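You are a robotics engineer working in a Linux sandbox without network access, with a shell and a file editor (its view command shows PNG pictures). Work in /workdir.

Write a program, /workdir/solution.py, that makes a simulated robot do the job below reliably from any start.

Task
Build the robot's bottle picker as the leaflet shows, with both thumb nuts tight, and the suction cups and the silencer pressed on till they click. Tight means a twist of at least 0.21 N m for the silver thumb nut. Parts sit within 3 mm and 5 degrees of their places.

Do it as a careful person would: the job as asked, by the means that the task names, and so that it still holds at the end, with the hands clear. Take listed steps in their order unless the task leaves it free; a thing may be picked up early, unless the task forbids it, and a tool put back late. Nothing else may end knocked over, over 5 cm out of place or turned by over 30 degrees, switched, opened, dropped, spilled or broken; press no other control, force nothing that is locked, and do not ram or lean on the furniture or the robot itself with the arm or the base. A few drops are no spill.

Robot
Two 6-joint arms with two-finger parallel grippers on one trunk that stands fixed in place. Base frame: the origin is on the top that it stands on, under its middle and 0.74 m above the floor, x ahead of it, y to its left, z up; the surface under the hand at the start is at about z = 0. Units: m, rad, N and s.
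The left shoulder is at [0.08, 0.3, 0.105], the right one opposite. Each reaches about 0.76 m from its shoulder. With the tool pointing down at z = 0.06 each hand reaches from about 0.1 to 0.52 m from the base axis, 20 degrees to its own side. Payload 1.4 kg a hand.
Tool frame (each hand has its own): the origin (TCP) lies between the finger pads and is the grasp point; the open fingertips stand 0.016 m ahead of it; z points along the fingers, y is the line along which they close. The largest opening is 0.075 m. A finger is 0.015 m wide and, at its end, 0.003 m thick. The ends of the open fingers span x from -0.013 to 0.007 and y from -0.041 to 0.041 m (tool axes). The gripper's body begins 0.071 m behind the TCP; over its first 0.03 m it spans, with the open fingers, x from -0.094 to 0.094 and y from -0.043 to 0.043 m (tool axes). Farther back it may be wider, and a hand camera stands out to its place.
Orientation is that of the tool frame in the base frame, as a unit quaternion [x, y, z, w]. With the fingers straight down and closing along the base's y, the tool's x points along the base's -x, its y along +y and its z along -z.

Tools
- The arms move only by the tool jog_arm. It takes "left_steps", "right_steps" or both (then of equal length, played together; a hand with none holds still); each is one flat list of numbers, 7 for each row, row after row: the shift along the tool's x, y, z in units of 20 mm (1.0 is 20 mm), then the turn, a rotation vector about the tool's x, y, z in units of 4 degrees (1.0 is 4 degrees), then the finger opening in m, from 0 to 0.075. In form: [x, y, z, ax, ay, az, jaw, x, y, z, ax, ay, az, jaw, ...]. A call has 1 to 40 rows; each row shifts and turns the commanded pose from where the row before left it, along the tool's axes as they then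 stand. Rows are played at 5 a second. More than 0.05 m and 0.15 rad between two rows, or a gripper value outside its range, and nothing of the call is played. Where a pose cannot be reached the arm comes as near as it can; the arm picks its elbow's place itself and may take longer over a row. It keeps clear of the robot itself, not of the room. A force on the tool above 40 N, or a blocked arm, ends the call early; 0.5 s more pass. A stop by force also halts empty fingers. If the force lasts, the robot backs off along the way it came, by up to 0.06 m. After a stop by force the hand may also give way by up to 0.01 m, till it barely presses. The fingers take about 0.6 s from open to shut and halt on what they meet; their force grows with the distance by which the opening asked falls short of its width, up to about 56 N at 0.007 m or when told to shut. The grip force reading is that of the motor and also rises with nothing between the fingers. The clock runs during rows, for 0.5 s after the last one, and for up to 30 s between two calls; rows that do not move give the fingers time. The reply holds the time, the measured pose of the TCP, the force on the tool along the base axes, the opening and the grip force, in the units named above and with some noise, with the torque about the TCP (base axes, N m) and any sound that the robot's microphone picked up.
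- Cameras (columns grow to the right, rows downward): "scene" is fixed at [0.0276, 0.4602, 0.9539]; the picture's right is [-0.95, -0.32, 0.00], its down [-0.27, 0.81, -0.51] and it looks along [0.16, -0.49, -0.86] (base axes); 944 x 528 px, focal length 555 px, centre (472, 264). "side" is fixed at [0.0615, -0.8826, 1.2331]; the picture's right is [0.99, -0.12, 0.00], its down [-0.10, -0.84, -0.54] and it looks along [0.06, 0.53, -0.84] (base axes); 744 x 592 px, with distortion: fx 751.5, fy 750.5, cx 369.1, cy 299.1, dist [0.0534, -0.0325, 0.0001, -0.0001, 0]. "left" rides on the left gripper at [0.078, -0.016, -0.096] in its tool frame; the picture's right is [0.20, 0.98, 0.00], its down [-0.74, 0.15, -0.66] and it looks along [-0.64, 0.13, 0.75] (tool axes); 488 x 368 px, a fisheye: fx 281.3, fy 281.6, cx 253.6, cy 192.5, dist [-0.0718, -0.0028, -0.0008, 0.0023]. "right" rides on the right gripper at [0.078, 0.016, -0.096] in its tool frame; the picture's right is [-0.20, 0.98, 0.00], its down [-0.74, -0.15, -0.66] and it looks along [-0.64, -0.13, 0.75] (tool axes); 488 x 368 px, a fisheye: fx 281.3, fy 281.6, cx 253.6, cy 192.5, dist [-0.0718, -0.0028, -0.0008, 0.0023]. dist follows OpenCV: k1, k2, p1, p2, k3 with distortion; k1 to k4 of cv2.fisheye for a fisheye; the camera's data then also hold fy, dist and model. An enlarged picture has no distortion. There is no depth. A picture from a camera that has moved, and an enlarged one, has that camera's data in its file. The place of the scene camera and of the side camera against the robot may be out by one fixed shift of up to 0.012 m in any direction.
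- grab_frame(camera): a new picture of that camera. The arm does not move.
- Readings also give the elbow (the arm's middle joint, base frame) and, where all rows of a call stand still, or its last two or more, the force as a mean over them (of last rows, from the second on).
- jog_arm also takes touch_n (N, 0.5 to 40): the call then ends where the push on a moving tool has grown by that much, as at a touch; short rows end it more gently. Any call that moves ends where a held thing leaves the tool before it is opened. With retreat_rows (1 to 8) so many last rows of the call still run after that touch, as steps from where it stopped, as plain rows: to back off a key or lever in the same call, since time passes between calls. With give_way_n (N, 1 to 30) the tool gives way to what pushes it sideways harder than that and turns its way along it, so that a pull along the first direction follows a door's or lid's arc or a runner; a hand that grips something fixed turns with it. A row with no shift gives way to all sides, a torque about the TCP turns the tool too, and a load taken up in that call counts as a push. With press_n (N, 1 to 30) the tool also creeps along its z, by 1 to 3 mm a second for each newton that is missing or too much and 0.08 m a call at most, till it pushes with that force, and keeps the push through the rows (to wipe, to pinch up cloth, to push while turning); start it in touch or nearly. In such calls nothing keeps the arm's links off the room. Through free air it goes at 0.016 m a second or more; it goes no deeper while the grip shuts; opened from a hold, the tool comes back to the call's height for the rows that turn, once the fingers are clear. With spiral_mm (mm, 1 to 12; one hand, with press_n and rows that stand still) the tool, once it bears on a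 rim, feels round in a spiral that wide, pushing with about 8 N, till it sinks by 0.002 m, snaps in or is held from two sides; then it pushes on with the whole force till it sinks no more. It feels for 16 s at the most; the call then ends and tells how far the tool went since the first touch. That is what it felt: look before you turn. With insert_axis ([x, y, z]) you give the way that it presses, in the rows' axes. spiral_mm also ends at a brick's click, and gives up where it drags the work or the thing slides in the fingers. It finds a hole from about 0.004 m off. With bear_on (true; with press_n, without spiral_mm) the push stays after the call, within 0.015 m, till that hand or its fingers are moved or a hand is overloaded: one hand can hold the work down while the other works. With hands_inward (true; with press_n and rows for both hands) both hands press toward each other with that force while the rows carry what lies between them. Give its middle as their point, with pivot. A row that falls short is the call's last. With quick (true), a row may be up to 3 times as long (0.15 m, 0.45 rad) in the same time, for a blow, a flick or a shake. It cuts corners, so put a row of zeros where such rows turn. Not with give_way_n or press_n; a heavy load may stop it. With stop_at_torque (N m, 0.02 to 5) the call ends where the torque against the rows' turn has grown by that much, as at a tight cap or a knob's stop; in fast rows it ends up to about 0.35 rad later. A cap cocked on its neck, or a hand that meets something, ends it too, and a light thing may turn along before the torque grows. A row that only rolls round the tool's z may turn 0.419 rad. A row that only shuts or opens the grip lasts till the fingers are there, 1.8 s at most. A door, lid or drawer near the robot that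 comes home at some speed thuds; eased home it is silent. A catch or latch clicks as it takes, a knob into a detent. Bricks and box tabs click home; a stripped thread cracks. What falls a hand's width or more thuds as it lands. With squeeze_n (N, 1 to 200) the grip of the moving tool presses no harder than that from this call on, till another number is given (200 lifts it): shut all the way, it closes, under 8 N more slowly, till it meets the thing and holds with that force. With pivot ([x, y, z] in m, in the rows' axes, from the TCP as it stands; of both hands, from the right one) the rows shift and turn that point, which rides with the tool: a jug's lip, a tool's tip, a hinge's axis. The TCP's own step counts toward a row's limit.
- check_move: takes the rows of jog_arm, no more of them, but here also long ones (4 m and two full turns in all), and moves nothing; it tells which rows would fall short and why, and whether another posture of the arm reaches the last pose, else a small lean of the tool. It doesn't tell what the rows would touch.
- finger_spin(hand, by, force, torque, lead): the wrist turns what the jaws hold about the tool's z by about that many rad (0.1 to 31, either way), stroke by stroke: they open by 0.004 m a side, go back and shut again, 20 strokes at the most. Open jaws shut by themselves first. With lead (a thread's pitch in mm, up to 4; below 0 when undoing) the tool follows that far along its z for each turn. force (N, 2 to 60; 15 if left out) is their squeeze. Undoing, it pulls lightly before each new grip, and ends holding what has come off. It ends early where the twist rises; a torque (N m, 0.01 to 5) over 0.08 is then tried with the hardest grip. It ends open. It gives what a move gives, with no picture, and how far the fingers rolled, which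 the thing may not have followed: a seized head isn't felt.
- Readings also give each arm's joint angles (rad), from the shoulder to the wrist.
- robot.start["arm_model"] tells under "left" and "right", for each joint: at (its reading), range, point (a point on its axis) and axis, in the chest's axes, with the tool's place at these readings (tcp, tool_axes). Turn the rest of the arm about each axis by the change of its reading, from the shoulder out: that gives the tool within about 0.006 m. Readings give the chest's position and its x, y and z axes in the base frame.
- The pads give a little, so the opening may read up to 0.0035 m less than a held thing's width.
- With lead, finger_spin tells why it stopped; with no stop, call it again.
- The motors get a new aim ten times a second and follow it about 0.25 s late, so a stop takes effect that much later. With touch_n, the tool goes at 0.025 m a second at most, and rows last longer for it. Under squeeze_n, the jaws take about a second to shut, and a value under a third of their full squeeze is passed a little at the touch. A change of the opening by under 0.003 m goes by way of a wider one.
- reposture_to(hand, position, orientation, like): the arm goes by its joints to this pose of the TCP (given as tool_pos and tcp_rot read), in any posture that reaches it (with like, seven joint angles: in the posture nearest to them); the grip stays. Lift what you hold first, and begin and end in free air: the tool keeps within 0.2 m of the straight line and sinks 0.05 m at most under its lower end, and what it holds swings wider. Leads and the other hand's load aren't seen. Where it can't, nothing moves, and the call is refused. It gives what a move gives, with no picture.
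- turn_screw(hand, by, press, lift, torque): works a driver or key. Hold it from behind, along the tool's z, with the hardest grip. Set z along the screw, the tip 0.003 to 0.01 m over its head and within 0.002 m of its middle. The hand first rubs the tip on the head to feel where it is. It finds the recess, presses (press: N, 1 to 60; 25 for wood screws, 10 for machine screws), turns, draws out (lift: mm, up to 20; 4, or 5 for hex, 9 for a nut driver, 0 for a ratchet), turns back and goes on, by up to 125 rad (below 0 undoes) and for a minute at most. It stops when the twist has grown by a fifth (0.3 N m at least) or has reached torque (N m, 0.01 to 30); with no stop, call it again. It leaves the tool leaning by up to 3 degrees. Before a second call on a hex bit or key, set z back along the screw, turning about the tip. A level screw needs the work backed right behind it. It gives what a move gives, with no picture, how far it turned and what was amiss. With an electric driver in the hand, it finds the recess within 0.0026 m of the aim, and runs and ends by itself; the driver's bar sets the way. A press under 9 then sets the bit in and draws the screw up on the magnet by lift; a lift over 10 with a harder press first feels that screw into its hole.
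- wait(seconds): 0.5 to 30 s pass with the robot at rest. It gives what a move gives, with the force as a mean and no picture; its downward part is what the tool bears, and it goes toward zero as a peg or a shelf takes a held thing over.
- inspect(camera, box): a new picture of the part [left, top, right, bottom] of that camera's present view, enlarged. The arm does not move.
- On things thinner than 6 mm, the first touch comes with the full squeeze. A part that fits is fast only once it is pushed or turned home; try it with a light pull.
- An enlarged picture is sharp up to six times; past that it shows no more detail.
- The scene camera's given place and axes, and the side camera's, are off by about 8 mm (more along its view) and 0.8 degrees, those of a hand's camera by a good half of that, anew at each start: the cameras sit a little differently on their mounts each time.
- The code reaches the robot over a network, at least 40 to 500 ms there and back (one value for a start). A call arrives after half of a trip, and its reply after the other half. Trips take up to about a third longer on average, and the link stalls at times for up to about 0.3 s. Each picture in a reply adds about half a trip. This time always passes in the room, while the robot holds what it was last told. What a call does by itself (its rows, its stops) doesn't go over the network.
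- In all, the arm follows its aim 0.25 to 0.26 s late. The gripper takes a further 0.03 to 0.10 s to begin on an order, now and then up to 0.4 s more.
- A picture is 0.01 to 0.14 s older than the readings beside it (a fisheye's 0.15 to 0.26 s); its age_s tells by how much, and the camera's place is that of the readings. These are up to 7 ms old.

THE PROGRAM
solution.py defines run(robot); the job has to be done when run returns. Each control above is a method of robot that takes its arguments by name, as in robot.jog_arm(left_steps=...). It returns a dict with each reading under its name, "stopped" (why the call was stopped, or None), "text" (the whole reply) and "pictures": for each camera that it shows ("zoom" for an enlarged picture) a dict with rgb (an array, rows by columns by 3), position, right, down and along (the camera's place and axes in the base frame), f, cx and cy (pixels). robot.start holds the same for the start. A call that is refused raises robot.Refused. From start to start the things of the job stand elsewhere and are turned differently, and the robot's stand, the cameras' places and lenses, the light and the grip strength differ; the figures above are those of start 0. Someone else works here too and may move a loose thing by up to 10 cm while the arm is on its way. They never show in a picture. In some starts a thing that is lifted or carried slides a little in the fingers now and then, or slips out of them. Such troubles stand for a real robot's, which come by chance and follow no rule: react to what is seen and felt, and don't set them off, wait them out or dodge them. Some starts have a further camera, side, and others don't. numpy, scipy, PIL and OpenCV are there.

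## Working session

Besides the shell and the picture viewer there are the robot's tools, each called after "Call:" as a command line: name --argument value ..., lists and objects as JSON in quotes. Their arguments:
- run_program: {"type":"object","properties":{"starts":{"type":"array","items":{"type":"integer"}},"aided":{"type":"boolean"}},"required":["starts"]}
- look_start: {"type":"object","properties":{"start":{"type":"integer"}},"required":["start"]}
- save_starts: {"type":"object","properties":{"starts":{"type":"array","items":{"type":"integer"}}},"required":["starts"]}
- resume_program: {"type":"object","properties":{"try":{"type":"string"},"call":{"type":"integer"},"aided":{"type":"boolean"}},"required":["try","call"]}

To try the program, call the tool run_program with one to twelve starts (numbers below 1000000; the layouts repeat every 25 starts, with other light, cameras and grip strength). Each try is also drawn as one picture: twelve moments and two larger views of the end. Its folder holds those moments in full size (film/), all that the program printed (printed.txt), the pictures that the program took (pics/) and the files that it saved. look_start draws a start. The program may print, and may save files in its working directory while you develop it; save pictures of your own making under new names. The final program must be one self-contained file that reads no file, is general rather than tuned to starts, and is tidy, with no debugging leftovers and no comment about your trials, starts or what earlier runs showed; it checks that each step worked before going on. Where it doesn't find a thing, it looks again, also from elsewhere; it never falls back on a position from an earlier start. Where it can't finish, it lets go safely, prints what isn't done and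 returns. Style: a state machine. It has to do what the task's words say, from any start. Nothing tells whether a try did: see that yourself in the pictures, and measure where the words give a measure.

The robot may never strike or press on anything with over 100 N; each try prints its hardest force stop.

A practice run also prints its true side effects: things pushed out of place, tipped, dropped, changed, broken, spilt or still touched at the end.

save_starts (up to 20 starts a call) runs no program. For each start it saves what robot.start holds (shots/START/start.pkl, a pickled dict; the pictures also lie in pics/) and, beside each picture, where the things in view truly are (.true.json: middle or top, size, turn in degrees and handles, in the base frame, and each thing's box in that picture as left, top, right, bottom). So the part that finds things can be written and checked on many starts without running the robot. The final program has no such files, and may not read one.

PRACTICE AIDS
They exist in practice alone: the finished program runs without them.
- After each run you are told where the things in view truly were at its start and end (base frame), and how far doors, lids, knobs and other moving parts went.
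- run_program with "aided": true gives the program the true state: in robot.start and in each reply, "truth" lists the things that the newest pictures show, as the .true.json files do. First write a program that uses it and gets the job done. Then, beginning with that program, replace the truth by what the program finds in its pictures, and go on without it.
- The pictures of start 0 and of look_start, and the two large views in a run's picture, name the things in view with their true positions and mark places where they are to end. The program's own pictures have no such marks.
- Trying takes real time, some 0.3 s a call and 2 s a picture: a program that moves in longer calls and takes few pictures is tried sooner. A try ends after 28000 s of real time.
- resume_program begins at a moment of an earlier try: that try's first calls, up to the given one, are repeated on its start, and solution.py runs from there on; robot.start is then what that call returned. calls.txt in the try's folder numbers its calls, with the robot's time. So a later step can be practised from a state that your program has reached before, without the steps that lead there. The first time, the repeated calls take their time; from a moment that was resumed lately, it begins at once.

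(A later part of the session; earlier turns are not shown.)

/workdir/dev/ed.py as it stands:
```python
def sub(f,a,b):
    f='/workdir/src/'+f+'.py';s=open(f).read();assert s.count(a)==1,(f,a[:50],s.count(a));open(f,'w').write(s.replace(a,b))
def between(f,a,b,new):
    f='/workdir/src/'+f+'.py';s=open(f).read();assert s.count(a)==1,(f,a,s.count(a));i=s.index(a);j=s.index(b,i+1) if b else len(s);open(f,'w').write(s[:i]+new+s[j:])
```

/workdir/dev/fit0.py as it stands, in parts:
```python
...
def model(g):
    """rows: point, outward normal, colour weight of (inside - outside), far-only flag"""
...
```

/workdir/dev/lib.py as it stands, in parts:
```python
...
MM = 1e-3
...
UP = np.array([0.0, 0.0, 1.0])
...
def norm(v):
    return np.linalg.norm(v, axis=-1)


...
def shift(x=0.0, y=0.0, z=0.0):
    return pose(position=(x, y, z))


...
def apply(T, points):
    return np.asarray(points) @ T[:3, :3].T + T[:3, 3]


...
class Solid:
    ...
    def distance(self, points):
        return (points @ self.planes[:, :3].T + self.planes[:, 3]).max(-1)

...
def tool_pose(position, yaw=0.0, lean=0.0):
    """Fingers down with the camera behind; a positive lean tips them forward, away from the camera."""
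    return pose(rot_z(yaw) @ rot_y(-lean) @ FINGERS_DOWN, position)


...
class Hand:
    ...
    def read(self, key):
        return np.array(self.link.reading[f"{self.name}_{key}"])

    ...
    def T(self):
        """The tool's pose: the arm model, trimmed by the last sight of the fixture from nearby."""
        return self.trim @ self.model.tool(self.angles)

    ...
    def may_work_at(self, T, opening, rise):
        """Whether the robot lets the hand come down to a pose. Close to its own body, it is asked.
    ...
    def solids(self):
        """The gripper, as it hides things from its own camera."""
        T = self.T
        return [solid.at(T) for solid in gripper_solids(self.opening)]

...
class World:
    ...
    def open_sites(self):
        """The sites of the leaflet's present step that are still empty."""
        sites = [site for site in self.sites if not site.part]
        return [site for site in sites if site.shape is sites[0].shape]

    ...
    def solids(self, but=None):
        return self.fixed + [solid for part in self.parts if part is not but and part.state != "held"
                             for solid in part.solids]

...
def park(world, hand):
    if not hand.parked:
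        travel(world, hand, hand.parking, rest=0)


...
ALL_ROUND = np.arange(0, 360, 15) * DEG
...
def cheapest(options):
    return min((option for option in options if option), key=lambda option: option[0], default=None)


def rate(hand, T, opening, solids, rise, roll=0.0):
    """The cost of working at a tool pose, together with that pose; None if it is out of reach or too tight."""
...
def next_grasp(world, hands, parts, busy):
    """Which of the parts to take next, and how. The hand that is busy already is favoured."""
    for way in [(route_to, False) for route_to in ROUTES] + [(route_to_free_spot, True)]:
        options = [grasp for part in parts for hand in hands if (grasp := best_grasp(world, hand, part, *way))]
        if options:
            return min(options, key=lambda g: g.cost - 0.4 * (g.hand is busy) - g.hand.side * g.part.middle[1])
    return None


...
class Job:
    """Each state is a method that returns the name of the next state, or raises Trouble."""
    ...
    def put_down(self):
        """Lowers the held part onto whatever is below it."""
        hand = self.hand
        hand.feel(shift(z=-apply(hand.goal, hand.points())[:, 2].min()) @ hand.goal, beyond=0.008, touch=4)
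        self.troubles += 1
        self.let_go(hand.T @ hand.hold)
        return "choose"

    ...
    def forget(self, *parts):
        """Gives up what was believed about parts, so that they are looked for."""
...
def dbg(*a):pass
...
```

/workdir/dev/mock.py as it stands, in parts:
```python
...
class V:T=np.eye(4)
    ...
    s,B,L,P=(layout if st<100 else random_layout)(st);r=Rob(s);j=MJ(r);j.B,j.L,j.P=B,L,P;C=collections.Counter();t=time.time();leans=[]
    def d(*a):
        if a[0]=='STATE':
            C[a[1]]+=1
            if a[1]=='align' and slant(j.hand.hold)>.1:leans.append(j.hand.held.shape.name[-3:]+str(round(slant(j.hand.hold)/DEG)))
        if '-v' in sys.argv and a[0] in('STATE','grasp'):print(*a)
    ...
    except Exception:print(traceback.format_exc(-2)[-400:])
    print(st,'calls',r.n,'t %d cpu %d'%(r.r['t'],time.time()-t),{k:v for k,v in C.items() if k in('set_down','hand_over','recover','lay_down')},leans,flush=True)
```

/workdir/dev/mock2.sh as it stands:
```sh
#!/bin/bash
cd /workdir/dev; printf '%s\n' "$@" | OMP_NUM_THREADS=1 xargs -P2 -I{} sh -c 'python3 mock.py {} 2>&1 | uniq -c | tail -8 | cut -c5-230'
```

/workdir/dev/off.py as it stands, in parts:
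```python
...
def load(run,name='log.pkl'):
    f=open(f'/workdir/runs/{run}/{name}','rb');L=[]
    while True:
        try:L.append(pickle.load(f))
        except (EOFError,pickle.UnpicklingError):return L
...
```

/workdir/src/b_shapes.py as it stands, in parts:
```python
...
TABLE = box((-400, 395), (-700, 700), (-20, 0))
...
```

```bash
cd /workdir && cat > exp/behind.py <<'E'
_align=Job.align;_ff=Job.find_fixture;_n=[0];_rg=[]
def _find(self):
    s=_ff(self);self.world.sites=self.world.sites[:6];_rg.append(np.random.default_rng(int(abs(self.hands[0].T[0,3])*1e7)));return s
Job.find_fixture=_find
def _al(self):
    hand,part,w,r=self.hand,self.hand.held,self.world,_rg[0]
    if _n[0]<8 and _n[0]%2==0:
        for k in range(60):
            c=apply(hand.model.foot,(r.uniform(-.10,-.06),-hand.side*r.uniform(.05,.22),0))*(1,1,0);lean=r.choice([0,.5,-.5])
            if TABLE.distance(c-.01*UP)>-.025:continue
            rated=cheapest(rate(hand,tool_pose(c+.045*UP,y,lean),.03,w.solids(part),.02) for y in ALL_ROUND)
            if rated and rated[0]<1.6 and hand.may_work_at(rated[1],.03,.03):
                _n[0]+=1;dbg('PLANT',c/MM,lean);travel(w,hand,shift(z=.01)@rated[1]);self.put_down();self.troubles-=1;park(w,hand);self.forget(part);return 'choose'
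    elif _n[0]%2:_n[0]+=1
    return _align(self)
Job.align=_al
_tr=travel;_sw=sweep
def travel(world,hand,goal,jaw=None,rest=2):
    global sweep
    sweep=(lambda *a:None) if _rg and len(hand.model.sightings)>6 and _rg[0].random()<.12 else _sw
    return _tr(world,hand,goal,jaw,rest)
E
python3 dev/build.py dev exp/behind.py
```

```text
(no output)
```

Call:
run_program --starts '[109,117,107]' --aided true

```text
start 109: the program ran to its end; ended at 415 s after 188 calls; force stops 0; side effects: none; picture: runs/032_start109/film.png
truly, at the start (base frame, m): cup stem middle [0.465, 0.354, 0.027], turned 22.0 degrees; cup stem middle [0.152, 0.096, 0.027], turned 13.0 degrees; cup stem middle [0.414, 0.036, 0.027], turned 172.0 degrees; cup stem middle [0.096, 0.152, 0.027], turned -154.0 degrees; cup stem middle [0.214, 0.337, 0.009], turned 84.0 degrees; cup stem middle [0.184, 0.015, 0.027], turned 86.0 degrees; keeper plate middle [0.23, -0.05, 0.016], turned -90.0 degrees; suction cup middle [0.358, -0.354, 0.014], turned -166.0 degrees; suction cup middle [0.323, -0.275, 0.014], turned 7.0 degrees; suction cup middle [0.177, -0.379, 0.014], turned 94.0 degrees; suction cup middle [0.381, -0.173, 0.014], turned 81.0 degrees; suction cup middle [0.346, -0.458, 0.014], turned -57.0 degrees; suction cup middle [0.422, -0.303, 0.014], turned 2.0 degrees; silver thumb nut middle [0.482, 0.288, 0.008], turned 87.0 degrees; silver thumb nut middle [0.158, -0.321, 0.008], turned 14.0 degrees; exhaust silencer middle [0.437, 0.157, 0.026], turned 0.0 degrees
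truly, at the end (base frame, m): cup stem middle [0.335, 0.076, 0.059], turned 37.0 degrees; cup stem middle [0.335, 0.025, 0.059], turned -32.0 degrees; cup stem middle [0.335, -0.075, 0.059], turned -39.0 degrees; cup stem middle [0.335, -0.025, 0.059], turned 177.0 degrees; cup stem middle [0.335, -0.125, 0.059], turned -118.0 degrees; cup stem middle [0.335, -0.176, 0.059], turned -64.0 degrees; keeper plate middle [0.23, -0.05, 0.016], turned -90.0 degrees; suction cup middle [0.358, -0.354, 0.014], turned -166.0 degrees; suction cup middle [0.323, -0.275, 0.014], turned 7.0 degrees; suction cup middle [0.177, -0.379, 0.014], turned 94.0 degrees; suction cup middle [0.381, -0.173, 0.014], turned 81.0 degrees; suction cup middle [0.346, -0.458, 0.014], turned -57.0 degrees; suction cup middle [0.422, -0.303, 0.014], turned 2.0 degrees; silver thumb nut middle [0.482, 0.288, 0.008], turned 87.0 degrees; silver thumb nut middle [0.158, -0.321, 0.008], turned 14.0 degrees; exhaust silencer middle [0.437, 0.157, 0.026], turned 0.0 degrees
The bottle picker is built.

start 117: the program ran to its end; ended at 315 s after 191 calls; force stops 0; side effects: none; picture: runs/032_start117/film.png
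truly, at the start (base frame, m): cup stem middle [0.176, 0.16, 0.027], turned -142.0 degrees; cup stem middle [0.143, 0.29, 0.027], turned 10.0 degrees; cup stem middle [0.409, 0.112, 0.027], turned -106.0 degrees; cup stem middle [0.388, 0.211, 0.027], turned 63.0 degrees; cup stem middle [0.194, 0.275, 0.027], turned 34.0 degrees; cup stem middle [0.241, 0.305, 0.027], turned 111.0 degrees; keeper plate middle [0.23, 0.05, 0.016], turned -90.0 degrees; suction cup middle [0.303, -0.296, 0.014], turned -142.0 degrees; suction cup middle [0.157, -0.14, 0.014], turned 31.0 degrees; suction cup middle [0.198, -0.45, 0.014], turned 94.0 degrees; suction cup middle [0.414, -0.017, 0.014], turned 85.0 degrees; suction cup middle [0.387, -0.238, 0.014], turned 79.0 degrees; suction cup middle [0.4, -0.391, 0.014], turned 171.0 degrees; silver thumb nut middle [0.572, 0.399, 0.008], turned 124.0 degrees; silver thumb nut middle [0.409, -0.133, 0.008], turned -51.0 degrees; exhaust silencer middle [0.494, 0.327, 0.026], turned 29.0 degrees
truly, at the end (base frame, m): cup stem middle [0.335, 0.025, 0.059], turned -97.0 degrees; cup stem middle [0.335, -0.076, 0.059], turned -79.0 degrees; cup stem middle [0.335, -0.025, 0.059], turned -121.0 degrees; cup stem middle [0.335, 0.125, 0.059], turned 33.0 degrees; cup stem middle [0.335, 0.075, 0.059], turned 78.0 degrees; cup stem middle [0.335, 0.175, 0.059], turned 95.0 degrees; keeper plate middle [0.23, 0.05, 0.016], turned -90.0 degrees; suction cup middle [0.303, -0.296, 0.014], turned -142.0 degrees; suction cup middle [0.157, -0.14, 0.014], turned 31.0 degrees; suction cup middle [0.198, -0.45, 0.014], turned 94.0 degrees; suction cup middle [0.414, -0.017, 0.014], turned 85.0 degrees; suction cup middle [0.387, -0.238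, 0.014], turned 79.0 degrees; suction cup middle [0.4, -0.391, 0.014], turned 171.0 degrees; silver thumb nut middle [0.572, 0.399, 0.008], turned 124.0 degrees; silver thumb nut middle [0.409, -0.133, 0.008], turned -51.0 degrees; exhaust silencer middle [0.494, 0.327, 0.026], turned 29.0 degrees
The bottle picker is built.

start 107: the program ran to its end; ended at 344 s after 194 calls; force stops 0; side effects: none; picture: runs/032_start107/film.png
truly, at the start (base frame, m): cup stem middle [0.502, 0.45, 0.027], turned 53.0 degrees; cup stem middle [0.178, 0.337, 0.027], turned 175.0 degrees; cup stem middle [0.44, 0.586, 0.027], turned 32.0 degrees; cup stem middle [0.297, 0.283, 0.027], turned -34.0 degrees; cup stem middle [0.284, 0.587, 0.027], turned 80.0 degrees; cup stem middle [0.396, 0.441, 0.027], turned 80.0 degrees; keeper plate middle [0.23, 0.15, 0.016], turned -90.0 degrees; suction cup middle [0.499, -0.306, 0.014], turned 48.0 degrees; suction cup middle [0.444, 0.07, 0.014], turned 67.0 degrees; suction cup middle [0.14, 0.077, 0.014], turned -45.0 degrees; suction cup middle [0.135, -0.179, 0.014], turned -133.0 degrees; suction cup middle [0.335, -0.191, 0.014], turned 32.0 degrees; suction cup middle [0.337, -0.3, 0.014], turned -1.0 degrees; silver thumb nut middle [0.453, 0.172, 0.008], turned 79.0 degrees; silver thumb nut middle [0.408, -0.154, 0.008], turned -2.0 degrees; exhaust silencer middle [0.458, 0.217, 0.026], turned -101.0 degrees
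truly, at the end (base frame, m): cup stem middle [0.335, 0.125, 0.059], turned 113.0 degrees; cup stem middle [0.335, 0.075, 0.059], turned 40.0 degrees; cup stem middle [0.335, 0.225, 0.059], turned -133.0 degrees; cup stem middle [0.335, 0.025, 0.059], turned -94.0 degrees; cup stem middle [0.335, 0.276, 0.059], turned -40.0 degrees; cup stem middle [0.335, 0.175, 0.059], turned 50.0 degrees; keeper plate middle [0.23, 0.15, 0.016], turned -90.0 degrees; suction cup middle [0.499, -0.306, 0.014], turned 48.0 degrees; suction cup middle [0.444, 0.07, 0.014], turned 67.0 degrees; suction cup middle [0.14, 0.077, 0.014], turned -45.0 degrees; suction cup middle [0.135, -0.179, 0.014], turned -133.0 degrees; suction cup middle [0.335, -0.191, 0.014], turned 32.0 degrees; suction cup middle [0.337, -0.3, 0.014], turned -1.0 degrees; silver thumb nut middle [0.453, 0.172, 0.008], turned 79.0 degrees; silver thumb nut middle [0.408, -0.154, 0.008], turned -2.0 degrees; exhaust silencer middle [0.458, 0.217, 0.026], turned -101.0 degrees
fetch: the fingers met something on their way down to the cup stem
fetch: the fingers met something on their way down to the cup stem
The bottle picker is built.
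```

```bash
cd /workdir && grep -h "PLANT\|detour\|TROUBLE" runs/032_*/dbg.txt | cut -c1-200; n=$(grep -n "TROUBLE" runs/032_start107/dbg.txt | head -1 | cut -d: -f1); sed -n "$((n-10)),$((n+28))p" runs/032_start107/dbg.txt | cut -c1-330
```

```text
[163] TROUBLE the fingers met something on their way down to the cup stem 
[172] TROUBLE the fingers met something on their way down to the cup stem 
[39] detour 18 [ 0.93  0.38 -0.36 -0.14  0.05 -1.29] [ 0.33  0.46 -0.47 -0.17  0.04  0.01]
[177] detour 37 [ 0.4  -0.71  0.86 -1.04  0.54 -1.16] [ 0.56  0.34 -0.07 -0.31  0.04 -0.05]
[150] detour 10 [-0.68  0.49 -0.33 -0.21 -0.03  1.13] [-0.39  0.48 -0.18 -0.34 -0.02  1.36]
[157] STATE choose left 287.7
[158]    >> check_move {} ['every row is in reach']
[158] grasp left 3.98 [-37.62 134.99  27.06] [-0.07 -0.31  0.89 -1.    0.03  0.07]
[158] STATE fetch left 287.7
[160] track cup stem 0.82 [ 0.01 -0.06 -0.  ] [-1.98 -2.18  0.65]
[160] identify [-37.62 134.99  27.06] ('cup stem', 0.82, array([-39.58, 132.8 ,  27.7 ]), 0)
[162]    >> jog_arm {'touch_n': 6} ["stopped in row 11 (left hand): the force on the tool changed by as much as was asked; the commanded pose now lies on the row's line, as far along as the tool got"]
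[162] feel [ 0.14 -0.73  6.  ] [-0.3  0.5 -0.5]
[163]    >> jog_arm {'touch_n': 6} ["stopped in row 2 (left hand): the force on the tool changed by as much as was asked; the commanded pose now lies on the row's line, as far along as the tool got"]
[163] feel [-0.54 -0.73  5.21] [-0.7 -0.4 -0.1]
[163] TROUBLE the fingers met something on their way down to the cup stem 
[163] STATE recover left 297.8
[165] STATE choose left 299.5
[166]    >> check_move {} ['every row is in reach']
[166] grasp left 5.34 [-39.58 132.8   27.7 ] [-0.04 -0.33  0.88 -0.97 -0.1  -0.2 ]
[166] STATE fetch left 299.5
[169] track cup stem 0.8 [-0.19  0.13 -0.  ] [0.17 1.1  0.08]
[169] identify [-39.58 132.8   27.7 ] ('cup stem', 0.8, array([-39.41, 133.91,  27.77]), 0)
[171]    >> jog_arm {'touch_n': 6} ["stopped in row 8 (left hand): the force on the tool changed by as much as was asked; the commanded pose now lies on the row's line, as far along as the tool got"]
[171] feel [-0.06 -0.09 14.65] [-0.9 -0.1  0.8]
[172]    >> jog_arm {'touch_n': 6} ["stopped in row 2 (left hand): the force on the tool changed by as much as was asked; the commanded pose now lies on the row's line, as far along as the tool got"]
[172] feel [ 0.04  0.21 14.65] [-1.7 -0.3  2.1]
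[172] TROUBLE the fingers met something on their way down to the cup stem 
[172] STATE recover left 308.3
[174] STATE choose left 310.0
[175]    >> check_move {} ['every row is in reach']
[175] grasp left 6.0 [-39.41 133.91  27.77] [-0.12 -0.32  0.87 -0.95  0.15  0.35]
[175] STATE fetch left 310.0
[178] track cup stem 0.79 [ 0.29 -0.14  0.  ] [ 0.22 -0.21 -0.17]
[178] identify [-39.41 133.91  27.77] ('cup stem', 0.79, array([-39.18, 133.69,  27.6 ]), 0)
[180]    >> jog_arm {'touch_n': 6} ["stopped in row 8 (left hand): the force on the tool changed by as much as was asked; the commanded pose now lies on the row's line, as far along as the tool got"]
[180] feel [-1.01 -0.83 14.54] [-1.4  0.  -1.7]
[181]    >> jog_arm {'touch_n': 6} ["stopped in row 5 (left hand): the force on the tool changed by as much as was asked; the commanded pose now lies on the row's line, as far along as the tool got"]
[181] feel [-3.97 -0.11  1.69] [ 0.2 -0.5 -0.8]
[182] settle [-2.78 -0.5   1.2 ] 2.88
[183] shut 12.7 [-0.7  0.   0.9]
[183] STATE choose left 322.6
[183] STATE align left 322.6
[185] sight left 206 0.9 [-1.67  0.95  2.19  0.45  1.3   0.28]
```

```bash
cd /workdir && sed -i 's/if TABLE.distance(c-.01\*UP)>-.025:continue/if c[0]<-.378:continue/' exp/behind.py && python3 - <<'E'
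s=open('/workdir/dev/mock.py').read()
s=s.replace("    def d(*a):\n","    costs=[]\n    def d(*a):\n        if a[0]=='grasp':costs.append(round(float(a[2]),1))\n").replace(",leans,flush=True)",",leans,'sum %.1f'%sum(costs),sorted(costs)[-4:],flush=True)")
open('/workdir/dev/mock.py','w').write(s)
E
python3 dev/build.py lib; dev/mock2.sh 0 1 2 3 4 5 6 7 8 9 10 11 | sort -k2 -n > /tmp/m_a.txt; python3 - <<'E'
exec(open('/workdir/dev/ed.py').read())
sub('f_plan','''    """Which of the parts to take next, and how. The hand that is busy already is favoured."""
''','''    """Which of the parts to take next, and how. Favoured are the busy hand, and parts that would get boxed in."""
    def rank(grasp):
        middle = grasp.part.middle
        beside_site = any(norm(middle[:2] - site.T[:2, 3]) < 0.08 for site in world.open_sites())
        return not beside_site, grasp.cost - 0.4 * (grasp.hand is busy) - grasp.hand.side * middle[1]

''')
sub('f_plan','''key=lambda g: g.cost - 0.4 * (g.hand is busy) - g.hand.side * g.part.middle[1])''','''key=rank)''')
E
python3 dev/build.py lib; dev/mock2.sh 0 1 2 3 4 5 6 7 8 9 10 11 | sort -k2 -n > /tmp/m_b.txt; paste -d'\n' /tmp/m_a.txt /tmp/m_b.txt
```

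```text
  1 0 calls 152 t 412 cpu 25 {} ['tem15', 'cer15'] sum 15.7 [1.5, 1.8, 1.9, 2.1]
  1 0 calls 152 t 417 cpu 26 {} ['tem15'] sum 15.6 [1.4, 1.8, 1.9, 2.1]
  1 1 calls 150 t 413 cpu 25 {} ['tem15'] sum 14.6 [1.2, 1.8, 1.9, 2.0]
  1 1 calls 148 t 408 cpu 26 {} ['tem15'] sum 14.9 [1.7, 1.8, 1.8, 1.9]
  1 2 calls 156 t 417 cpu 26 {'hand_over': 1} ['cup15'] sum 19.9 [1.9, 2.5, 3.2, 3.3]
  1 2 calls 158 t 423 cpu 25 {'hand_over': 1} ['tem15'] sum 19.1 [1.9, 1.9, 3.2, 3.3]
  1 3 calls 161 t 436 cpu 31 {'hand_over': 1} ['tem39', 'cer35', 'cup15', 'cup15'] sum 26.5 [2.5, 2.9, 4.3, 5.9]
  1 3 calls 162 t 446 cpu 32 {'hand_over': 1} ['tem39', 'cer35', 'cup15'] sum 24.9 [2.5, 2.9, 4.3, 5.9]
  1 4 calls 147 t 386 cpu 22 {} ['tem15', 'cer15'] sum 15.1 [1.7, 1.7, 1.7, 1.9]
  1 4 calls 147 t 386 cpu 22 {} ['tem15', 'cer15'] sum 15.1 [1.7, 1.7, 1.7, 1.9]
  1 5 calls 159 t 431 cpu 25 {'set_down': 1} ['tem15', 'tem35', 'cup15', 'cup15', 'cup15'] sum 19.2 [1.5, 1.6, 1.9, 2.3]
  1 5 calls 159 t 431 cpu 26 {'set_down': 1} ['tem15', 'tem35', 'cup15', 'cup15', 'cup15'] sum 19.2 [1.5, 1.6, 1.9, 2.3]
  1 6 calls 161 t 433 cpu 26 {'set_down': 1} ['tem15', 'cup15'] sum 19.6 [1.5, 2.0, 2.6, 3.1]
  1 6 calls 152 t 411 cpu 23 {} ['tem15', 'cup15', 'cup15'] sum 19.0 [1.5, 2.0, 2.8, 3.1]
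  1 7 calls 149 t 388 cpu 21 {} ['tem25', 'cup15', 'cup25'] sum 18.5 [1.4, 1.9, 2.2, 3.9]
  1 7 calls 149 t 388 cpu 21 {} ['tem25', 'cup15', 'cup25'] sum 18.6 [1.4, 1.9, 2.2, 3.6]
  1 8 calls 146 t 374 cpu 22 {} ['tem25', 'cup25', 'cup35'] sum 17.7 [1.7, 1.9, 1.9, 2.5]
  1 8 calls 146 t 371 cpu 23 {} ['tem25', 'cup25', 'cup35'] sum 17.6 [1.5, 1.9, 1.9, 2.5]
  1 9 calls 179 t 463 cpu 31 {'lay_down': 1, 'hand_over': 1, 'set_down': 1} ['cer15', 'cup15', 'cup15'] sum 27.4 [2.7, 3.2, 3.4, 5.0]
  1 9 calls 179 t 459 cpu 31 {'lay_down': 1, 'hand_over': 1, 'set_down': 1} ['cer15', 'cup15'] sum 25.8 [1.9, 2.7, 3.2, 5.0]
  1 10 calls 160 t 436 cpu 24 {'hand_over': 1} ['tem15', 'cer35', 'cup35'] sum 19.6 [1.9, 2.3, 2.7, 3.3]
  1 10 calls 160 t 436 cpu 25 {'hand_over': 1} ['tem15', 'cer35', 'cup35'] sum 19.6 [1.9, 2.3, 2.7, 3.3]
  1 11 calls 149 t 403 cpu 23 {} ['tem15', 'cer15', 'cup15'] sum 18.0 [1.5, 1.9, 2.5, 2.7]
  1 11 calls 149 t 401 cpu 22 {} ['tem15', 'cer15', 'cup15'] sum 18.1 [1.5, 1.9, 2.5, 2.7]
```

```bash
cd /workdir && python3 dev/build.py dev exp/behind.py
```

```text
(no output)
```

Call:
run_program --starts '[109,117,107]' --aided true

```text
start 109: the program ran to its end; ended at 913 s after 402 calls; force stops 0; side effects: none; picture: runs/033_start109/film.png
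truly, at the start (base frame, m): cup stem middle [0.465, 0.354, 0.027], turned 22.0 degrees; cup stem middle [0.152, 0.096, 0.027], turned 13.0 degrees; cup stem middle [0.414, 0.036, 0.027], turned 172.0 degrees; cup stem middle [0.096, 0.152, 0.027], turned -154.0 degrees; cup stem middle [0.214, 0.337, 0.009], turned 84.0 degrees; cup stem middle [0.184, 0.015, 0.027], turned 86.0 degrees; keeper plate middle [0.23, -0.05, 0.016], turned -90.0 degrees; suction cup middle [0.358, -0.354, 0.014], turned -166.0 degrees; suction cup middle [0.323, -0.275, 0.014], turned 7.0 degrees; suction cup middle [0.177, -0.379, 0.014], turned 94.0 degrees; suction cup middle [0.381, -0.173, 0.014], turned 81.0 degrees; suction cup middle [0.346, -0.458, 0.014], turned -57.0 degrees; suction cup middle [0.422, -0.303, 0.014], turned 2.0 degrees; silver thumb nut middle [0.482, 0.288, 0.008], turned 87.0 degrees; silver thumb nut middle [0.158, -0.321, 0.008], turned 14.0 degrees; exhaust silencer middle [0.437, 0.157, 0.026], turned 0.0 degrees
truly, at the end (base frame, m): cup stem middle [0.335, -0.025, 0.059], turned -48.0 degrees; cup stem middle [0.335, 0.075, 0.059], turned 42.0 degrees; cup stem middle [0.335, -0.176, 0.059], turned -124.0 degrees; cup stem middle [0.335, -0.126, 0.059], turned -93.0 degrees; cup stem middle [0.335, -0.075, 0.059], turned 50.0 degrees; cup stem middle [0.335, 0.025, 0.059], turned 146.0 degrees; keeper plate middle [0.23, -0.05, 0.016], turned -90.0 degrees; suction cup middle [0.358, -0.354, 0.014], turned -166.0 degrees; suction cup middle [0.323, -0.275, 0.014], turned 7.0 degrees; suction cup middle [0.177, -0.379, 0.014], turned 94.0 degrees; suction cup middle [0.381, -0.173, 0.014], turned 81.0 degrees; suction cup middle [0.346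, -0.458, 0.014], turned -57.0 degrees; suction cup middle [0.422, -0.303, 0.014], turned 2.0 degrees; silver thumb nut middle [0.482, 0.288, 0.008], turned 87.0 degrees; silver thumb nut middle [0.158, -0.321, 0.008], turned 14.0 degrees; exhaust silencer middle [0.437, 0.157, 0.026], turned 0.0 degrees
The bottle picker is built.

start 117: the program ran to its end; ended at 979 s after 937 calls; force stops 0; side effects: none; picture: runs/033_start117/film.png
truly, at the start (base frame, m): cup stem middle [0.176, 0.16, 0.027], turned -142.0 degrees; cup stem middle [0.143, 0.29, 0.027], turned 10.0 degrees; cup stem middle [0.409, 0.112, 0.027], turned -106.0 degrees; cup stem middle [0.388, 0.211, 0.027], turned 63.0 degrees; cup stem middle [0.194, 0.275, 0.027], turned 34.0 degrees; cup stem middle [0.241, 0.305, 0.027], turned 111.0 degrees; keeper plate middle [0.23, 0.05, 0.016], turned -90.0 degrees; suction cup middle [0.303, -0.296, 0.014], turned -142.0 degrees; suction cup middle [0.157, -0.14, 0.014], turned 31.0 degrees; suction cup middle [0.198, -0.45, 0.014], turned 94.0 degrees; suction cup middle [0.414, -0.017, 0.014], turned 85.0 degrees; suction cup middle [0.387, -0.238, 0.014], turned 79.0 degrees; suction cup middle [0.4, -0.391, 0.014], turned 171.0 degrees; silver thumb nut middle [0.572, 0.399, 0.008], turned 124.0 degrees; silver thumb nut middle [0.409, -0.133, 0.008], turned -51.0 degrees; exhaust silencer middle [0.494, 0.327, 0.026], turned 29.0 degrees
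truly, at the end (base frame, m): cup stem middle [0.335, 0.025, 0.059], turned -172.0 degrees; cup stem middle [0.335, -0.076, 0.059], turned 86.0 degrees; cup stem middle [0.335, -0.025, 0.059], turned -62.0 degrees; cup stem middle [0.335, 0.125, 0.059], turned 78.0 degrees; cup stem middle [0.335, 0.075, 0.059], turned -41.0 degrees; keeper plate middle [0.23, 0.05, 0.016], turned -90.0 degrees; suction cup middle [0.303, -0.296, 0.014], turned -142.0 degrees; suction cup middle [0.157, -0.14, 0.014], turned 31.0 degrees; suction cup middle [0.198, -0.45, 0.014], turned 94.0 degrees; suction cup middle [0.414, -0.017, 0.014], turned 85.0 degrees; suction cup middle [0.387, -0.238, 0.014], turned 79.0 degrees; suction cup middle [0.4, -0.391, 0.014], turned 171.0 degrees; silver thumb nut middle [0.572, 0.399, 0.008], turned 124.0 degrees; silver thumb nut middle [0.409, -0.133, 0.008], turned -51.0 degrees; exhaust silencer middle [0.494, 0.327, 0.026], turned 29.0 degrees
fetch: the cup stem is not where it was
fetch: the fingers met something on their way down to the cup stem
fetch: the fingers met something on their way down to the cup stem
choose: no hand can take the cup stem as it lies
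The bottle picker is built.

start 107: the program ran to its end; ended at 2351 s after 772 calls; force stops 0; side effects: picker stem on the floor; picture: runs/033_start107/film.png
truly, at the start (base frame, m): cup stem middle [0.502, 0.45, 0.027], turned 53.0 degrees; cup stem middle [0.178, 0.337, 0.027], turned 175.0 degrees; cup stem middle [0.44, 0.586, 0.027], turned 32.0 degrees; cup stem middle [0.297, 0.283, 0.027], turned -34.0 degrees; cup stem middle [0.284, 0.587, 0.027], turned 80.0 degrees; cup stem middle [0.396, 0.441, 0.027], turned 80.0 degrees; keeper plate middle [0.23, 0.15, 0.016], turned -90.0 degrees; suction cup middle [0.499, -0.306, 0.014], turned 48.0 degrees; suction cup middle [0.444, 0.07, 0.014], turned 67.0 degrees; suction cup middle [0.14, 0.077, 0.014], turned -45.0 degrees; suction cup middle [0.135, -0.179, 0.014], turned -133.0 degrees; suction cup middle [0.335, -0.191, 0.014], turned 32.0 degrees; suction cup middle [0.337, -0.3, 0.014], turned -1.0 degrees; silver thumb nut middle [0.453, 0.172, 0.008], turned 79.0 degrees; silver thumb nut middle [0.408, -0.154, 0.008], turned -2.0 degrees; exhaust silencer middle [0.458, 0.217, 0.026], turned -101.0 degrees
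truly, at the end (base frame, m): cup stem middle [0.335, 0.125, 0.059], turned 113.0 degrees; cup stem middle [0.335, 0.175, 0.059], turned 55.0 degrees; cup stem middle [0.335, 0.024, 0.059], turned 159.0 degrees; cup stem middle [0.215, 0.027, -0.73], turned 165.0 degrees; cup stem middle [0.335, 0.275, 0.059], turned -40.0 degrees; cup stem middle [0.335, 0.225, 0.059], turned 64.0 degrees; keeper plate middle [0.23, 0.15, 0.016], turned -90.0 degrees; suction cup middle [0.499, -0.306, 0.014], turned 48.0 degrees; suction cup middle [0.444, 0.07, 0.014], turned 67.0 degrees; suction cup middle [0.14, 0.077, 0.014], turned -45.0 degrees; suction cup middle [0.135, -0.179, 0.014], turned -133.0 degrees; suction cup middle [0.335, -0.191, 0.014], turned 32.0 degrees; suction cup middle [0.337, -0.3, 0.014], turned -1.0 degrees; silver thumb nut middle [0.453, 0.172, 0.008], turned 79.0 degrees; silver thumb nut middle [0.408, -0.154, 0.008], turned -2.0 degrees; exhaust silencer middle [0.458, 0.217, 0.026], turned -101.0 degrees
fetch: the cup stem is not where it was
Not done: cup stem at y = -75 mm
```

```bash
cd /workdir; grep "PLANT\|detour\|TROUBLE" runs/033_*/dbg.txt | cut -c10-200 | sed 's/.dbg.txt//'; grep -c check_move runs/033_*/calls.txt; grep -n "TROUBLE\|STATE\|grasp" runs/033_start117/dbg.txt | awk '/fingers met/{f=1} f' | head -24 | cut -c1-160
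```

```text
start107:[85] PLANT [-372.65  -54.59    0.  ] 0.0
start107:[85] detour 64 [-0.08 -0.32  0.89 -0.99  0.03  0.07] [-2.18 -0.11  0.61 -0.52 -0.02 -1.22]
start107:[90] detour 109 [-2.18 -0.13  0.52 -0.4  -0.02 -1.22] [ 1.44  0.13  0.   -0.13  0.01  0.02]
start107:[93] detour 66 [ 1.44  0.12  0.   -0.13  0.01  0.01] [-1.52  0.14 -0.05 -0.09 -0.02 -1.28]
start107:[112] detour 54 [-0.92  0.42 -0.4  -0.08 -0.03  1.27] [ 1.44  0.13  0.   -0.13  0.01  0.01]
start107:[141] detour 27 [-1.46  0.12  0.03 -0.17 -0.02 -0.01] [-0.35 -0.12  0.23 -0.13 -0.01 -0.03]
start107:[148] detour 44 [ 1.41  0.5  -0.55 -0.13 -0.01 -0.04] [-0.46  0.39 -0.35 -0.13 -0.01 -1.31]
start107:[173] PLANT [-354.9   -19.13    0.  ] 0.5
start107:[173] detour 84 [ 0.73  0.79 -0.51 -0.28  0.01  1.89] [-2.16 -0.56  0.93 -0.73  0.35  0.79]
start107:[187] detour 30 [ 1.58 -0.22  0.29 -0.07  0.01  1.22] [ 0.35 -0.08  0.19 -0.1   0.   -0.  ]
start107:[198] detour 24 [ 0.7   0.52 -0.57 -0.09  0.01  0.  ] [ 1.04 -0.09  0.19 -0.1   0.01  0.01]
start107:[203] detour 12 [-0.14  0.13 -0.03 -0.13 -0.01 -1.29] [ 0.01  0.23 -0.15 -0.14 -0.01 -0.03]
start107:[219] detour 31 [ 0.58  0.43 -0.41 -0.08  0.02 -1.28] [ 1.52  0.15 -0.07 -0.09  0.01  1.28]
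start107:[233] detour 28 [-1.46  0.11  0.03 -0.17 -0.03 -0.01] [-0.46  0.39 -0.35 -0.13 -0.01 -1.31]
start107:[264] PLANT [-344.28  -11.69    0.  ] -0.5
start107:[276] detour 54 [-0.82 -0.22  0.3  -0.08 -0.02  1.17] [ 1.58 -0.22  0.29 -0.08  0.01  1.22]
start107:[300] detour 54 [-1.62 -0.23  0.31 -0.11 -0.03 -1.2 ] [ 0.48  0.39 -0.37 -0.13 -0.02  1.25]
start107:[367] detour 50 [-0.71 -0.19  0.18 -0.57 -0.57 -0.68] [ 1.44  0.12  0.   -0.13  0.02  0.01]
start107:[370] PLANT [-364.9  -275.46    0.  ] 0.5
start107:[374] detour 85 [ 2.24 -0.5   0.8  -0.66 -0.4  -0.89] [-1.46  0.11  0.03 -0.17 -0.02 -0.01]
start107:[382] detour 30 [ 0.57  0.14 -0.04 -0.13 -0.01 -1.3 ] [ 1.56  0.15 -0.07 -0.12 -0.01  1.22]
start107:[443] detour 88 [-1.46  0.11  0.03 -0.17 -0.03 -0.01] [ 2.12 -0.38  0.81 -0.66 -0.19 -0.79]
start107:[475] detour 59 [-0.55  0.39 -0.18 -0.2  -0.01  0.03] [-2.46 -0.52  0.9  -0.4  -0.01 -1.94]
start107:[482] detour 49 [-2.47 -0.46  1.01 -0.56 -0.01 -1.82] [-0.79 -0.42  0.55 -0.9  -0.19 -0.18]
start107:[485] detour 49 [-1.46  0.11  0.04 -0.17 -0.02 -0.02] [ 0.54 -0.06  0.35 -0.9   0.87 -1.03]
start107:[508] detour 28 [ 0.96  0.56 -0.45 -0.14  0.04  1.81] [ 1.51 -0.22  0.29 -0.11 -0.01  1.14]
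start107:[538] detour 41 [ 0.24  0.47 -0.49 -0.15 -0.01 -0.04] [-1.46  0.11  0.03 -0.17 -0.03 -0.01]
start107:[549] TROUBLE the cup stem is not where it was 
start107:[557] detour 26 [ 1.17  0.16 -0.07 -0.09  0.01  1.27] [ 0.58  0.43 -0.42 -0.08  0.02 -1.28]
start107:[561] detour 25 [-0.54  0.16 -0.06 -0.09 -0.01  1.24] [-1.17  0.15 -0.06 -0.09 -0.02 -1.28]
start107:[575] detour 19 [ 1.92 -0.23  0.3  -0.08  0.01  1.22] [ 1.44  0.12  0.   -0.13  0.02  0.02]
start107:[584] detour 23 [ 1.18  0.41 -0.4  -0.11 -0.01  1.24] [ 0.93 -0.23  0.31 -0.11 -0.01  1.14]
start107:[589] detour 14 [ 0.81  0.39 -0.37 -0.13 -0.    1.29] [ 1.04  0.51 -0.57 -0.09  0.01  0.01]
start107:[591] detour 22 [ 1.04  0.51 -0.56 -0.09  0.01  0.01] [ 0.24  0.43 -0.41 -0.08  0.01 -1.29]
start107:[596] detour 33 [ 0.56  0.17 -0.07 -0.09  0.01 -1.26] [-0.8   0.42 -0.4  -0.08 -0.01 -1.3 ]
start107:[625] detour 58 [ 1.64  0.15 -0.07 -0.09  0.02  1.28] [-0.91  0.25 -0.19 -0.1  -0.02 -0.02]
start107:[652] detour 32 [-0.68 -0.24  0.32 -0.11 -0.02 -1.22] [ 0.    0.39 -0.36 -0.13 -0.02  1.25]
start107:[658] detour 36 [ 0.    0.39 -0.36 -0.13 -0.02  1.25] [-1.46  0.11  0.03 -0.17 -0.03 -0.01]
start107:[747] detour 34 [-0.12  0.39 -0.36 -0.13 -0.02  1.25] [ 1.04 -0.23  0.3  -0.11 -0.01  1.14]
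start109:[39] detour 18 [ 0.93  0.38 -0.35 -0.14  0.05 -1.29] [ 0.33  0.46 -0.47 -0.17  0.04  0.01]
start109:[75] PLANT [-374.45  206.9     0.  ] 0.5
start109:[112] PLANT [-360.95  258.19    0.  ] 0.5
start109:[145] PLANT [-341.59  146.      0.  ] 0.5
start109:[150] detour 75 [-1.68 -0.37  0.72 -0.56 -0.49 -1.1 ] [ 1.44  0.13  0.   -0.13 -0.01  0.05]
start109:[152] detour 66 [ 1.44  0.13  0.   -0.13 -0.01  0.05] [-1.51  0.13 -0.04 -0.09 -0.03 -1.24]
start109:[209] detour 45 [-1.5   0.13 -0.01 -0.17  0.02  0.05] [ 0.33 -0.22  0.35 -0.59  0.92 -0.51]
start109:[224] detour 51 [-0.72 -0.19  0.18 -0.58 -0.59 -0.63] [ 1.44  0.13  0.   -0.13 -0.01  0.05]
start109:[285] PLANT [-373.3   -71.59    0.  ] 0.5
start109:[299] detour 90 [ 1.45  0.13  0.   -0.13 -0.01  0.05] [-2.44 -0.48  0.89 -0.42 -0.03 -1.17]
start109:[307] detour 59 [-2.47 -0.5   1.04 -0.55 -0.03 -1.16] [-0.72  0.28  0.07 -0.56 -0.8   1.9 ]
start109:[323] detour 42 [ 1.06 -0.89  0.93 -1.05  0.01  1.56] [ 0.56  0.35 -0.08 -0.31  0.04 -0.05]
start109:[358] detour 40 [-1.02 -0.65  0.7  -0.74  0.01 -1.79] [-0.96  0.59 -0.43 -0.15 -0.03 -1.62]
start117:[74] PLANT [-369.98  168.25    0.  ] 0.5
start117:[74] detour 58 [-0.24  0.43  0.07 -0.54 -0.02  0.16] [-2.16 -0.49  0.89 -0.34 -0.52 -1.87]
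start117:[116] PLANT [-342.77  109.58    0.  ] 0.0
start117:[134] detour 35 [-1.56  0.15 -0.07 -0.14 -0.03 -1.31] [-0.45 -0.47  0.76 -0.34 -0.02 -0.93]
start117:[158] PLANT [-349.71  147.81    0.  ] 0.0
start117:[158] detour 49 [-0.79 -0.16  0.75 -0.63 -0.03  0.46] [-2.04 -0.37  0.82 -0.5  -0.03  0.65]
start117:[186] detour 53 [-0.68  0.48 -0.31 -0.22 -0.02  0.08] [-2.3  -0.54  0.9  -0.51 -0.27 -1.28]
start117:[189] TROUBLE the cup stem is not where it was 
start117:[210] detour 32 [-1.41  0.5  -0.55 -0.14 -0.03 -0.06] [-0.11  0.37 -0.34 -0.15 -0.01 -1.36]
start117:[218] detour 38 [-1.04 -0.09  0.2  -0.09  0.01  0.01] [ 0.34  0.52 -0.56 -0.09  0.02  0.03]
start117:[227] detour 32 [ 0.1   0.43 -0.41 -0.08  0.01  1.31] [ 1.5   0.41 -0.4  -0.08  0.02  1.32]
start117:[230] detour 19 [ 1.49  0.12  0.02 -0.19 -0.02 -0.12] [ 2.01 -0.2   0.28 -0.13 -0.02  1.06]
start117:[245] detour 56 [-0.88 -0.24  0.32 -0.12 -0.03  1.15] [ 1.66 -0.22  0.29 -0.13 -0.02  1.06]
start117:[321] TROUBLE the fingers met something on their way down to the cup stem 
start117:[444] TROUBLE the fingers met something on their way down to the cup stem 
start117:[571] PLANT [-350.11   66.52    0.  ] 0.5
start117:[608] detour 46 [-1.53  0.42 -0.4  -0.13 -0.02 -1.34] [-1.97 -0.61  0.82 -0.26 -0.03  1.9 ]
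start117:[614] detour 91 [-1.95 -0.6   1.   -0.46 -0.03  1.88] [-0.69  0.49 -0.25 -0.29 -0.03  1.14]
start117:[837] TROUBLE no hand can take the cup stem as it lies 
start117:[913] detour 68 [-2.29 -0.22  0.9  -0.51  0.18  0.73] [-0.67 -0.3   0.44 -0.74 -0.61 -0.8 ]
runs/033_start107/calls.txt:19
runs/033_start109/calls.txt:93
runs/033_start117/calls.txt:588
315:[321] TROUBLE the fingers met something on their way down to the cup stem 
316:[321] STATE recover left 591.5
317:[323] STATE choose left 592.5
431:[436] grasp left 6.72 [-192.38  240.46   29.03] [ 0.39 -0.25  0.94 -0.34 -0.04  0.8 ]
432:[436] STATE fetch left 592.5
439:[444] TROUBLE the fingers met something on their way down to the cup stem 
440:[444] STATE recover left 621.1
441:[446] STATE choose left 622.1
556:[560] grasp left 7.34 [-192.36  240.46   29.02] [ 0.08 -0.18  0.89 -0.36  0.04  0.6 ]
557:[560] STATE fetch left 622.1
563:[567] STATE choose left 655.0
564:[567] STATE align left 655.0
572:[576] STATE choose left 673.0
573:[576] STATE search left 673.0
582:[588] STATE choose left 705.8
603:[608] grasp left 2.39 [-357.03  142.1    27.62] [-1.98 -0.6   1.01 -0.46 -0.03  1.9 ]
604:[608] STATE fetch left 705.8
610:[614] STATE choose left 727.9
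611:[614] STATE align left 727.9
619:[622] STATE seat left 757.0
621:[625] STATE check left 762.0
624:[626] STATE choose left 762.0
649:[650] grasp left 6.34 [-353.73   80.19    9.67] [-2.24 -0.52  1.1  -1.02  0.46  0.77]
650:[650] STATE fetch left 762.0
```

```bash
cd /workdir && cat dev/tr.py | head -12; cd dev; python3 - <<'E'
from off import *
L=load('033_start107');last=None
for rec in L:
    n,name=rec[0],rec[1];r=[x for x in rec if isinstance(x,dict) and 'truth' in x]
    if r:
        s=sorted(tuple((np.array(t['centre'])*1e3).round().astype(int).tolist()) for t in r[0]['truth'] if t['name']=='cup stem' and (t['centre'][0]<.1 or t['centre'][2]<0))
        if s and s!=last:print(n,name,s);last=s
E
grep "^\[54[0-9]\]" ../runs/033_start107/dbg.txt | cut -c1-200
```

```text
"""changes of the truth along an aided run"""
from off import *
L=load(sys.argv[1]);pat=sys.argv[2] if len(sys.argv)>2 else '';a=int(sys.argv[3]) if len(sys.argv)>3 else 0;b=int(sys.argv[4]) if len(sys.argv)>4 else 9999
B=inverse(cell_truth(L[0][3]['truth']));old=None
for n,name,kw,d,_,t in L:
    cur={(t['name'],tuple(t['centre']),t['tilt']) for t in d.get('truth',[]) if pat in t['name']}
    if old is not None and a<=n<=b:
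        for c in cur-old: print(n,name,c[0],apply(B,c[1])*1e3,c[2])
    old=cur|(old or set()) if False else cur
86 jog_arm [(65, 126, 97)]
87 jog_arm [(-38, 96, 42)]
88 jog_arm [(-38, 96, 27)]
89 jog_arm [(249, 29, -636)]
90 jog_arm [(215, 27, -730)]
175 jog_arm [(-26, 114, 76), (215, 27, -730)]
176 jog_arm [(-18, 126, 48), (215, 27, -730)]
177 jog_arm [(-17, 127, 26), (215, 27, -730)]
178 jog_arm [(-29, 163, 10), (215, 27, -730)]
265 jog_arm [(-30, 163, 11), (-11, 141, 42), (215, 27, -730)]
266 jog_arm [(-36, 171, 12), (-14, 142, 37), (215, 27, -730)]
267 jog_arm [(-38, 182, 10), (-14, 141, 33), (215, 27, -730)]
268 jog_arm [(-38, 182, 10), (-13, 141, 26), (215, 27, -730)]
269 jog_arm [(-38, 182, 10), (19, 129, 10), (215, 27, -730)]
354 jog_arm [(-38, 182, 10), (19, 130, 9), (215, 27, -730)]
355 jog_arm [(-38, 182, 10), (215, 27, -730)]
371 jog_arm [(-38, 182, 10), (-27, -118, 36), (215, 27, -730)]
372 jog_arm [(-38, 182, 10), (-27, -117, 26), (215, 27, -730)]
373 jog_arm [(-38, 182, 10), (-33, -150, 10), (215, 27, -730)]
451 jog_arm [(-38, 182, 10), (-32, -150, 10), (215, 27, -730)]
452 jog_arm [(-38, 182, 10), (215, 27, -730)]
482 jog_arm [(-39, 183, 9), (215, 27, -730)]
483 jog_arm [(215, 27, -730)]
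[541] sight left 0 0.0 [0. 0. 0. 0. 0. 0.]
[542] identify [-287.57  236.31   19.  ] ('silencer', 0.35, array([-274.87,  243.03,   10.32]), 94)
[544] sight left 294 0.95 [-0.32 -2.95  0.1   0.62 -0.24 -0.83]
[545] identify [-112.15  325.23   28.7 ] ('thumb nut', 0.45, array([-101.74,  306.74,   36.24]), 31)
[546] identify [-258.85  233.7    19.  ] ('silencer', 0.33, array([-259.28,  234.72,   11.53]), 89)
[547] identify [ 27.71 247.86  14.  ] ('cup stem', 0.52, array([ 28.1 , 266.1 ,  18.57]), 60)
[547] parts [(' cup', [-195, -71, 12]), (' cup', [110, -79, 13]), (' nut', [73, -304, 8]), ('ncer', [123, 67, 26]), (' nut', [118, 22, 7]), (' cup', [2, -452, 14]), (' cup', [-201, -330, 13]), (' cup'
[547] STATE choose left 1561.9
[547] grasp left 7.57 [ 28.1  266.1   18.57] [ 0.18  0.37  0.24 -0.66  0.3  -0.19]
[547] STATE fetch left 1561.9
[549] track cup stem 0.33 [-3.63 -0.21  1.23] [-0.33 -4.06 -1.53]
[549] identify [ 28.1  266.1   18.57] ('cup stem', 0.37, array([ 28.29, 260.36,  18.3 ]), 70)
[549] TROUBLE the cup stem is not where it was 
[549] STATE recover left 1582.4
```

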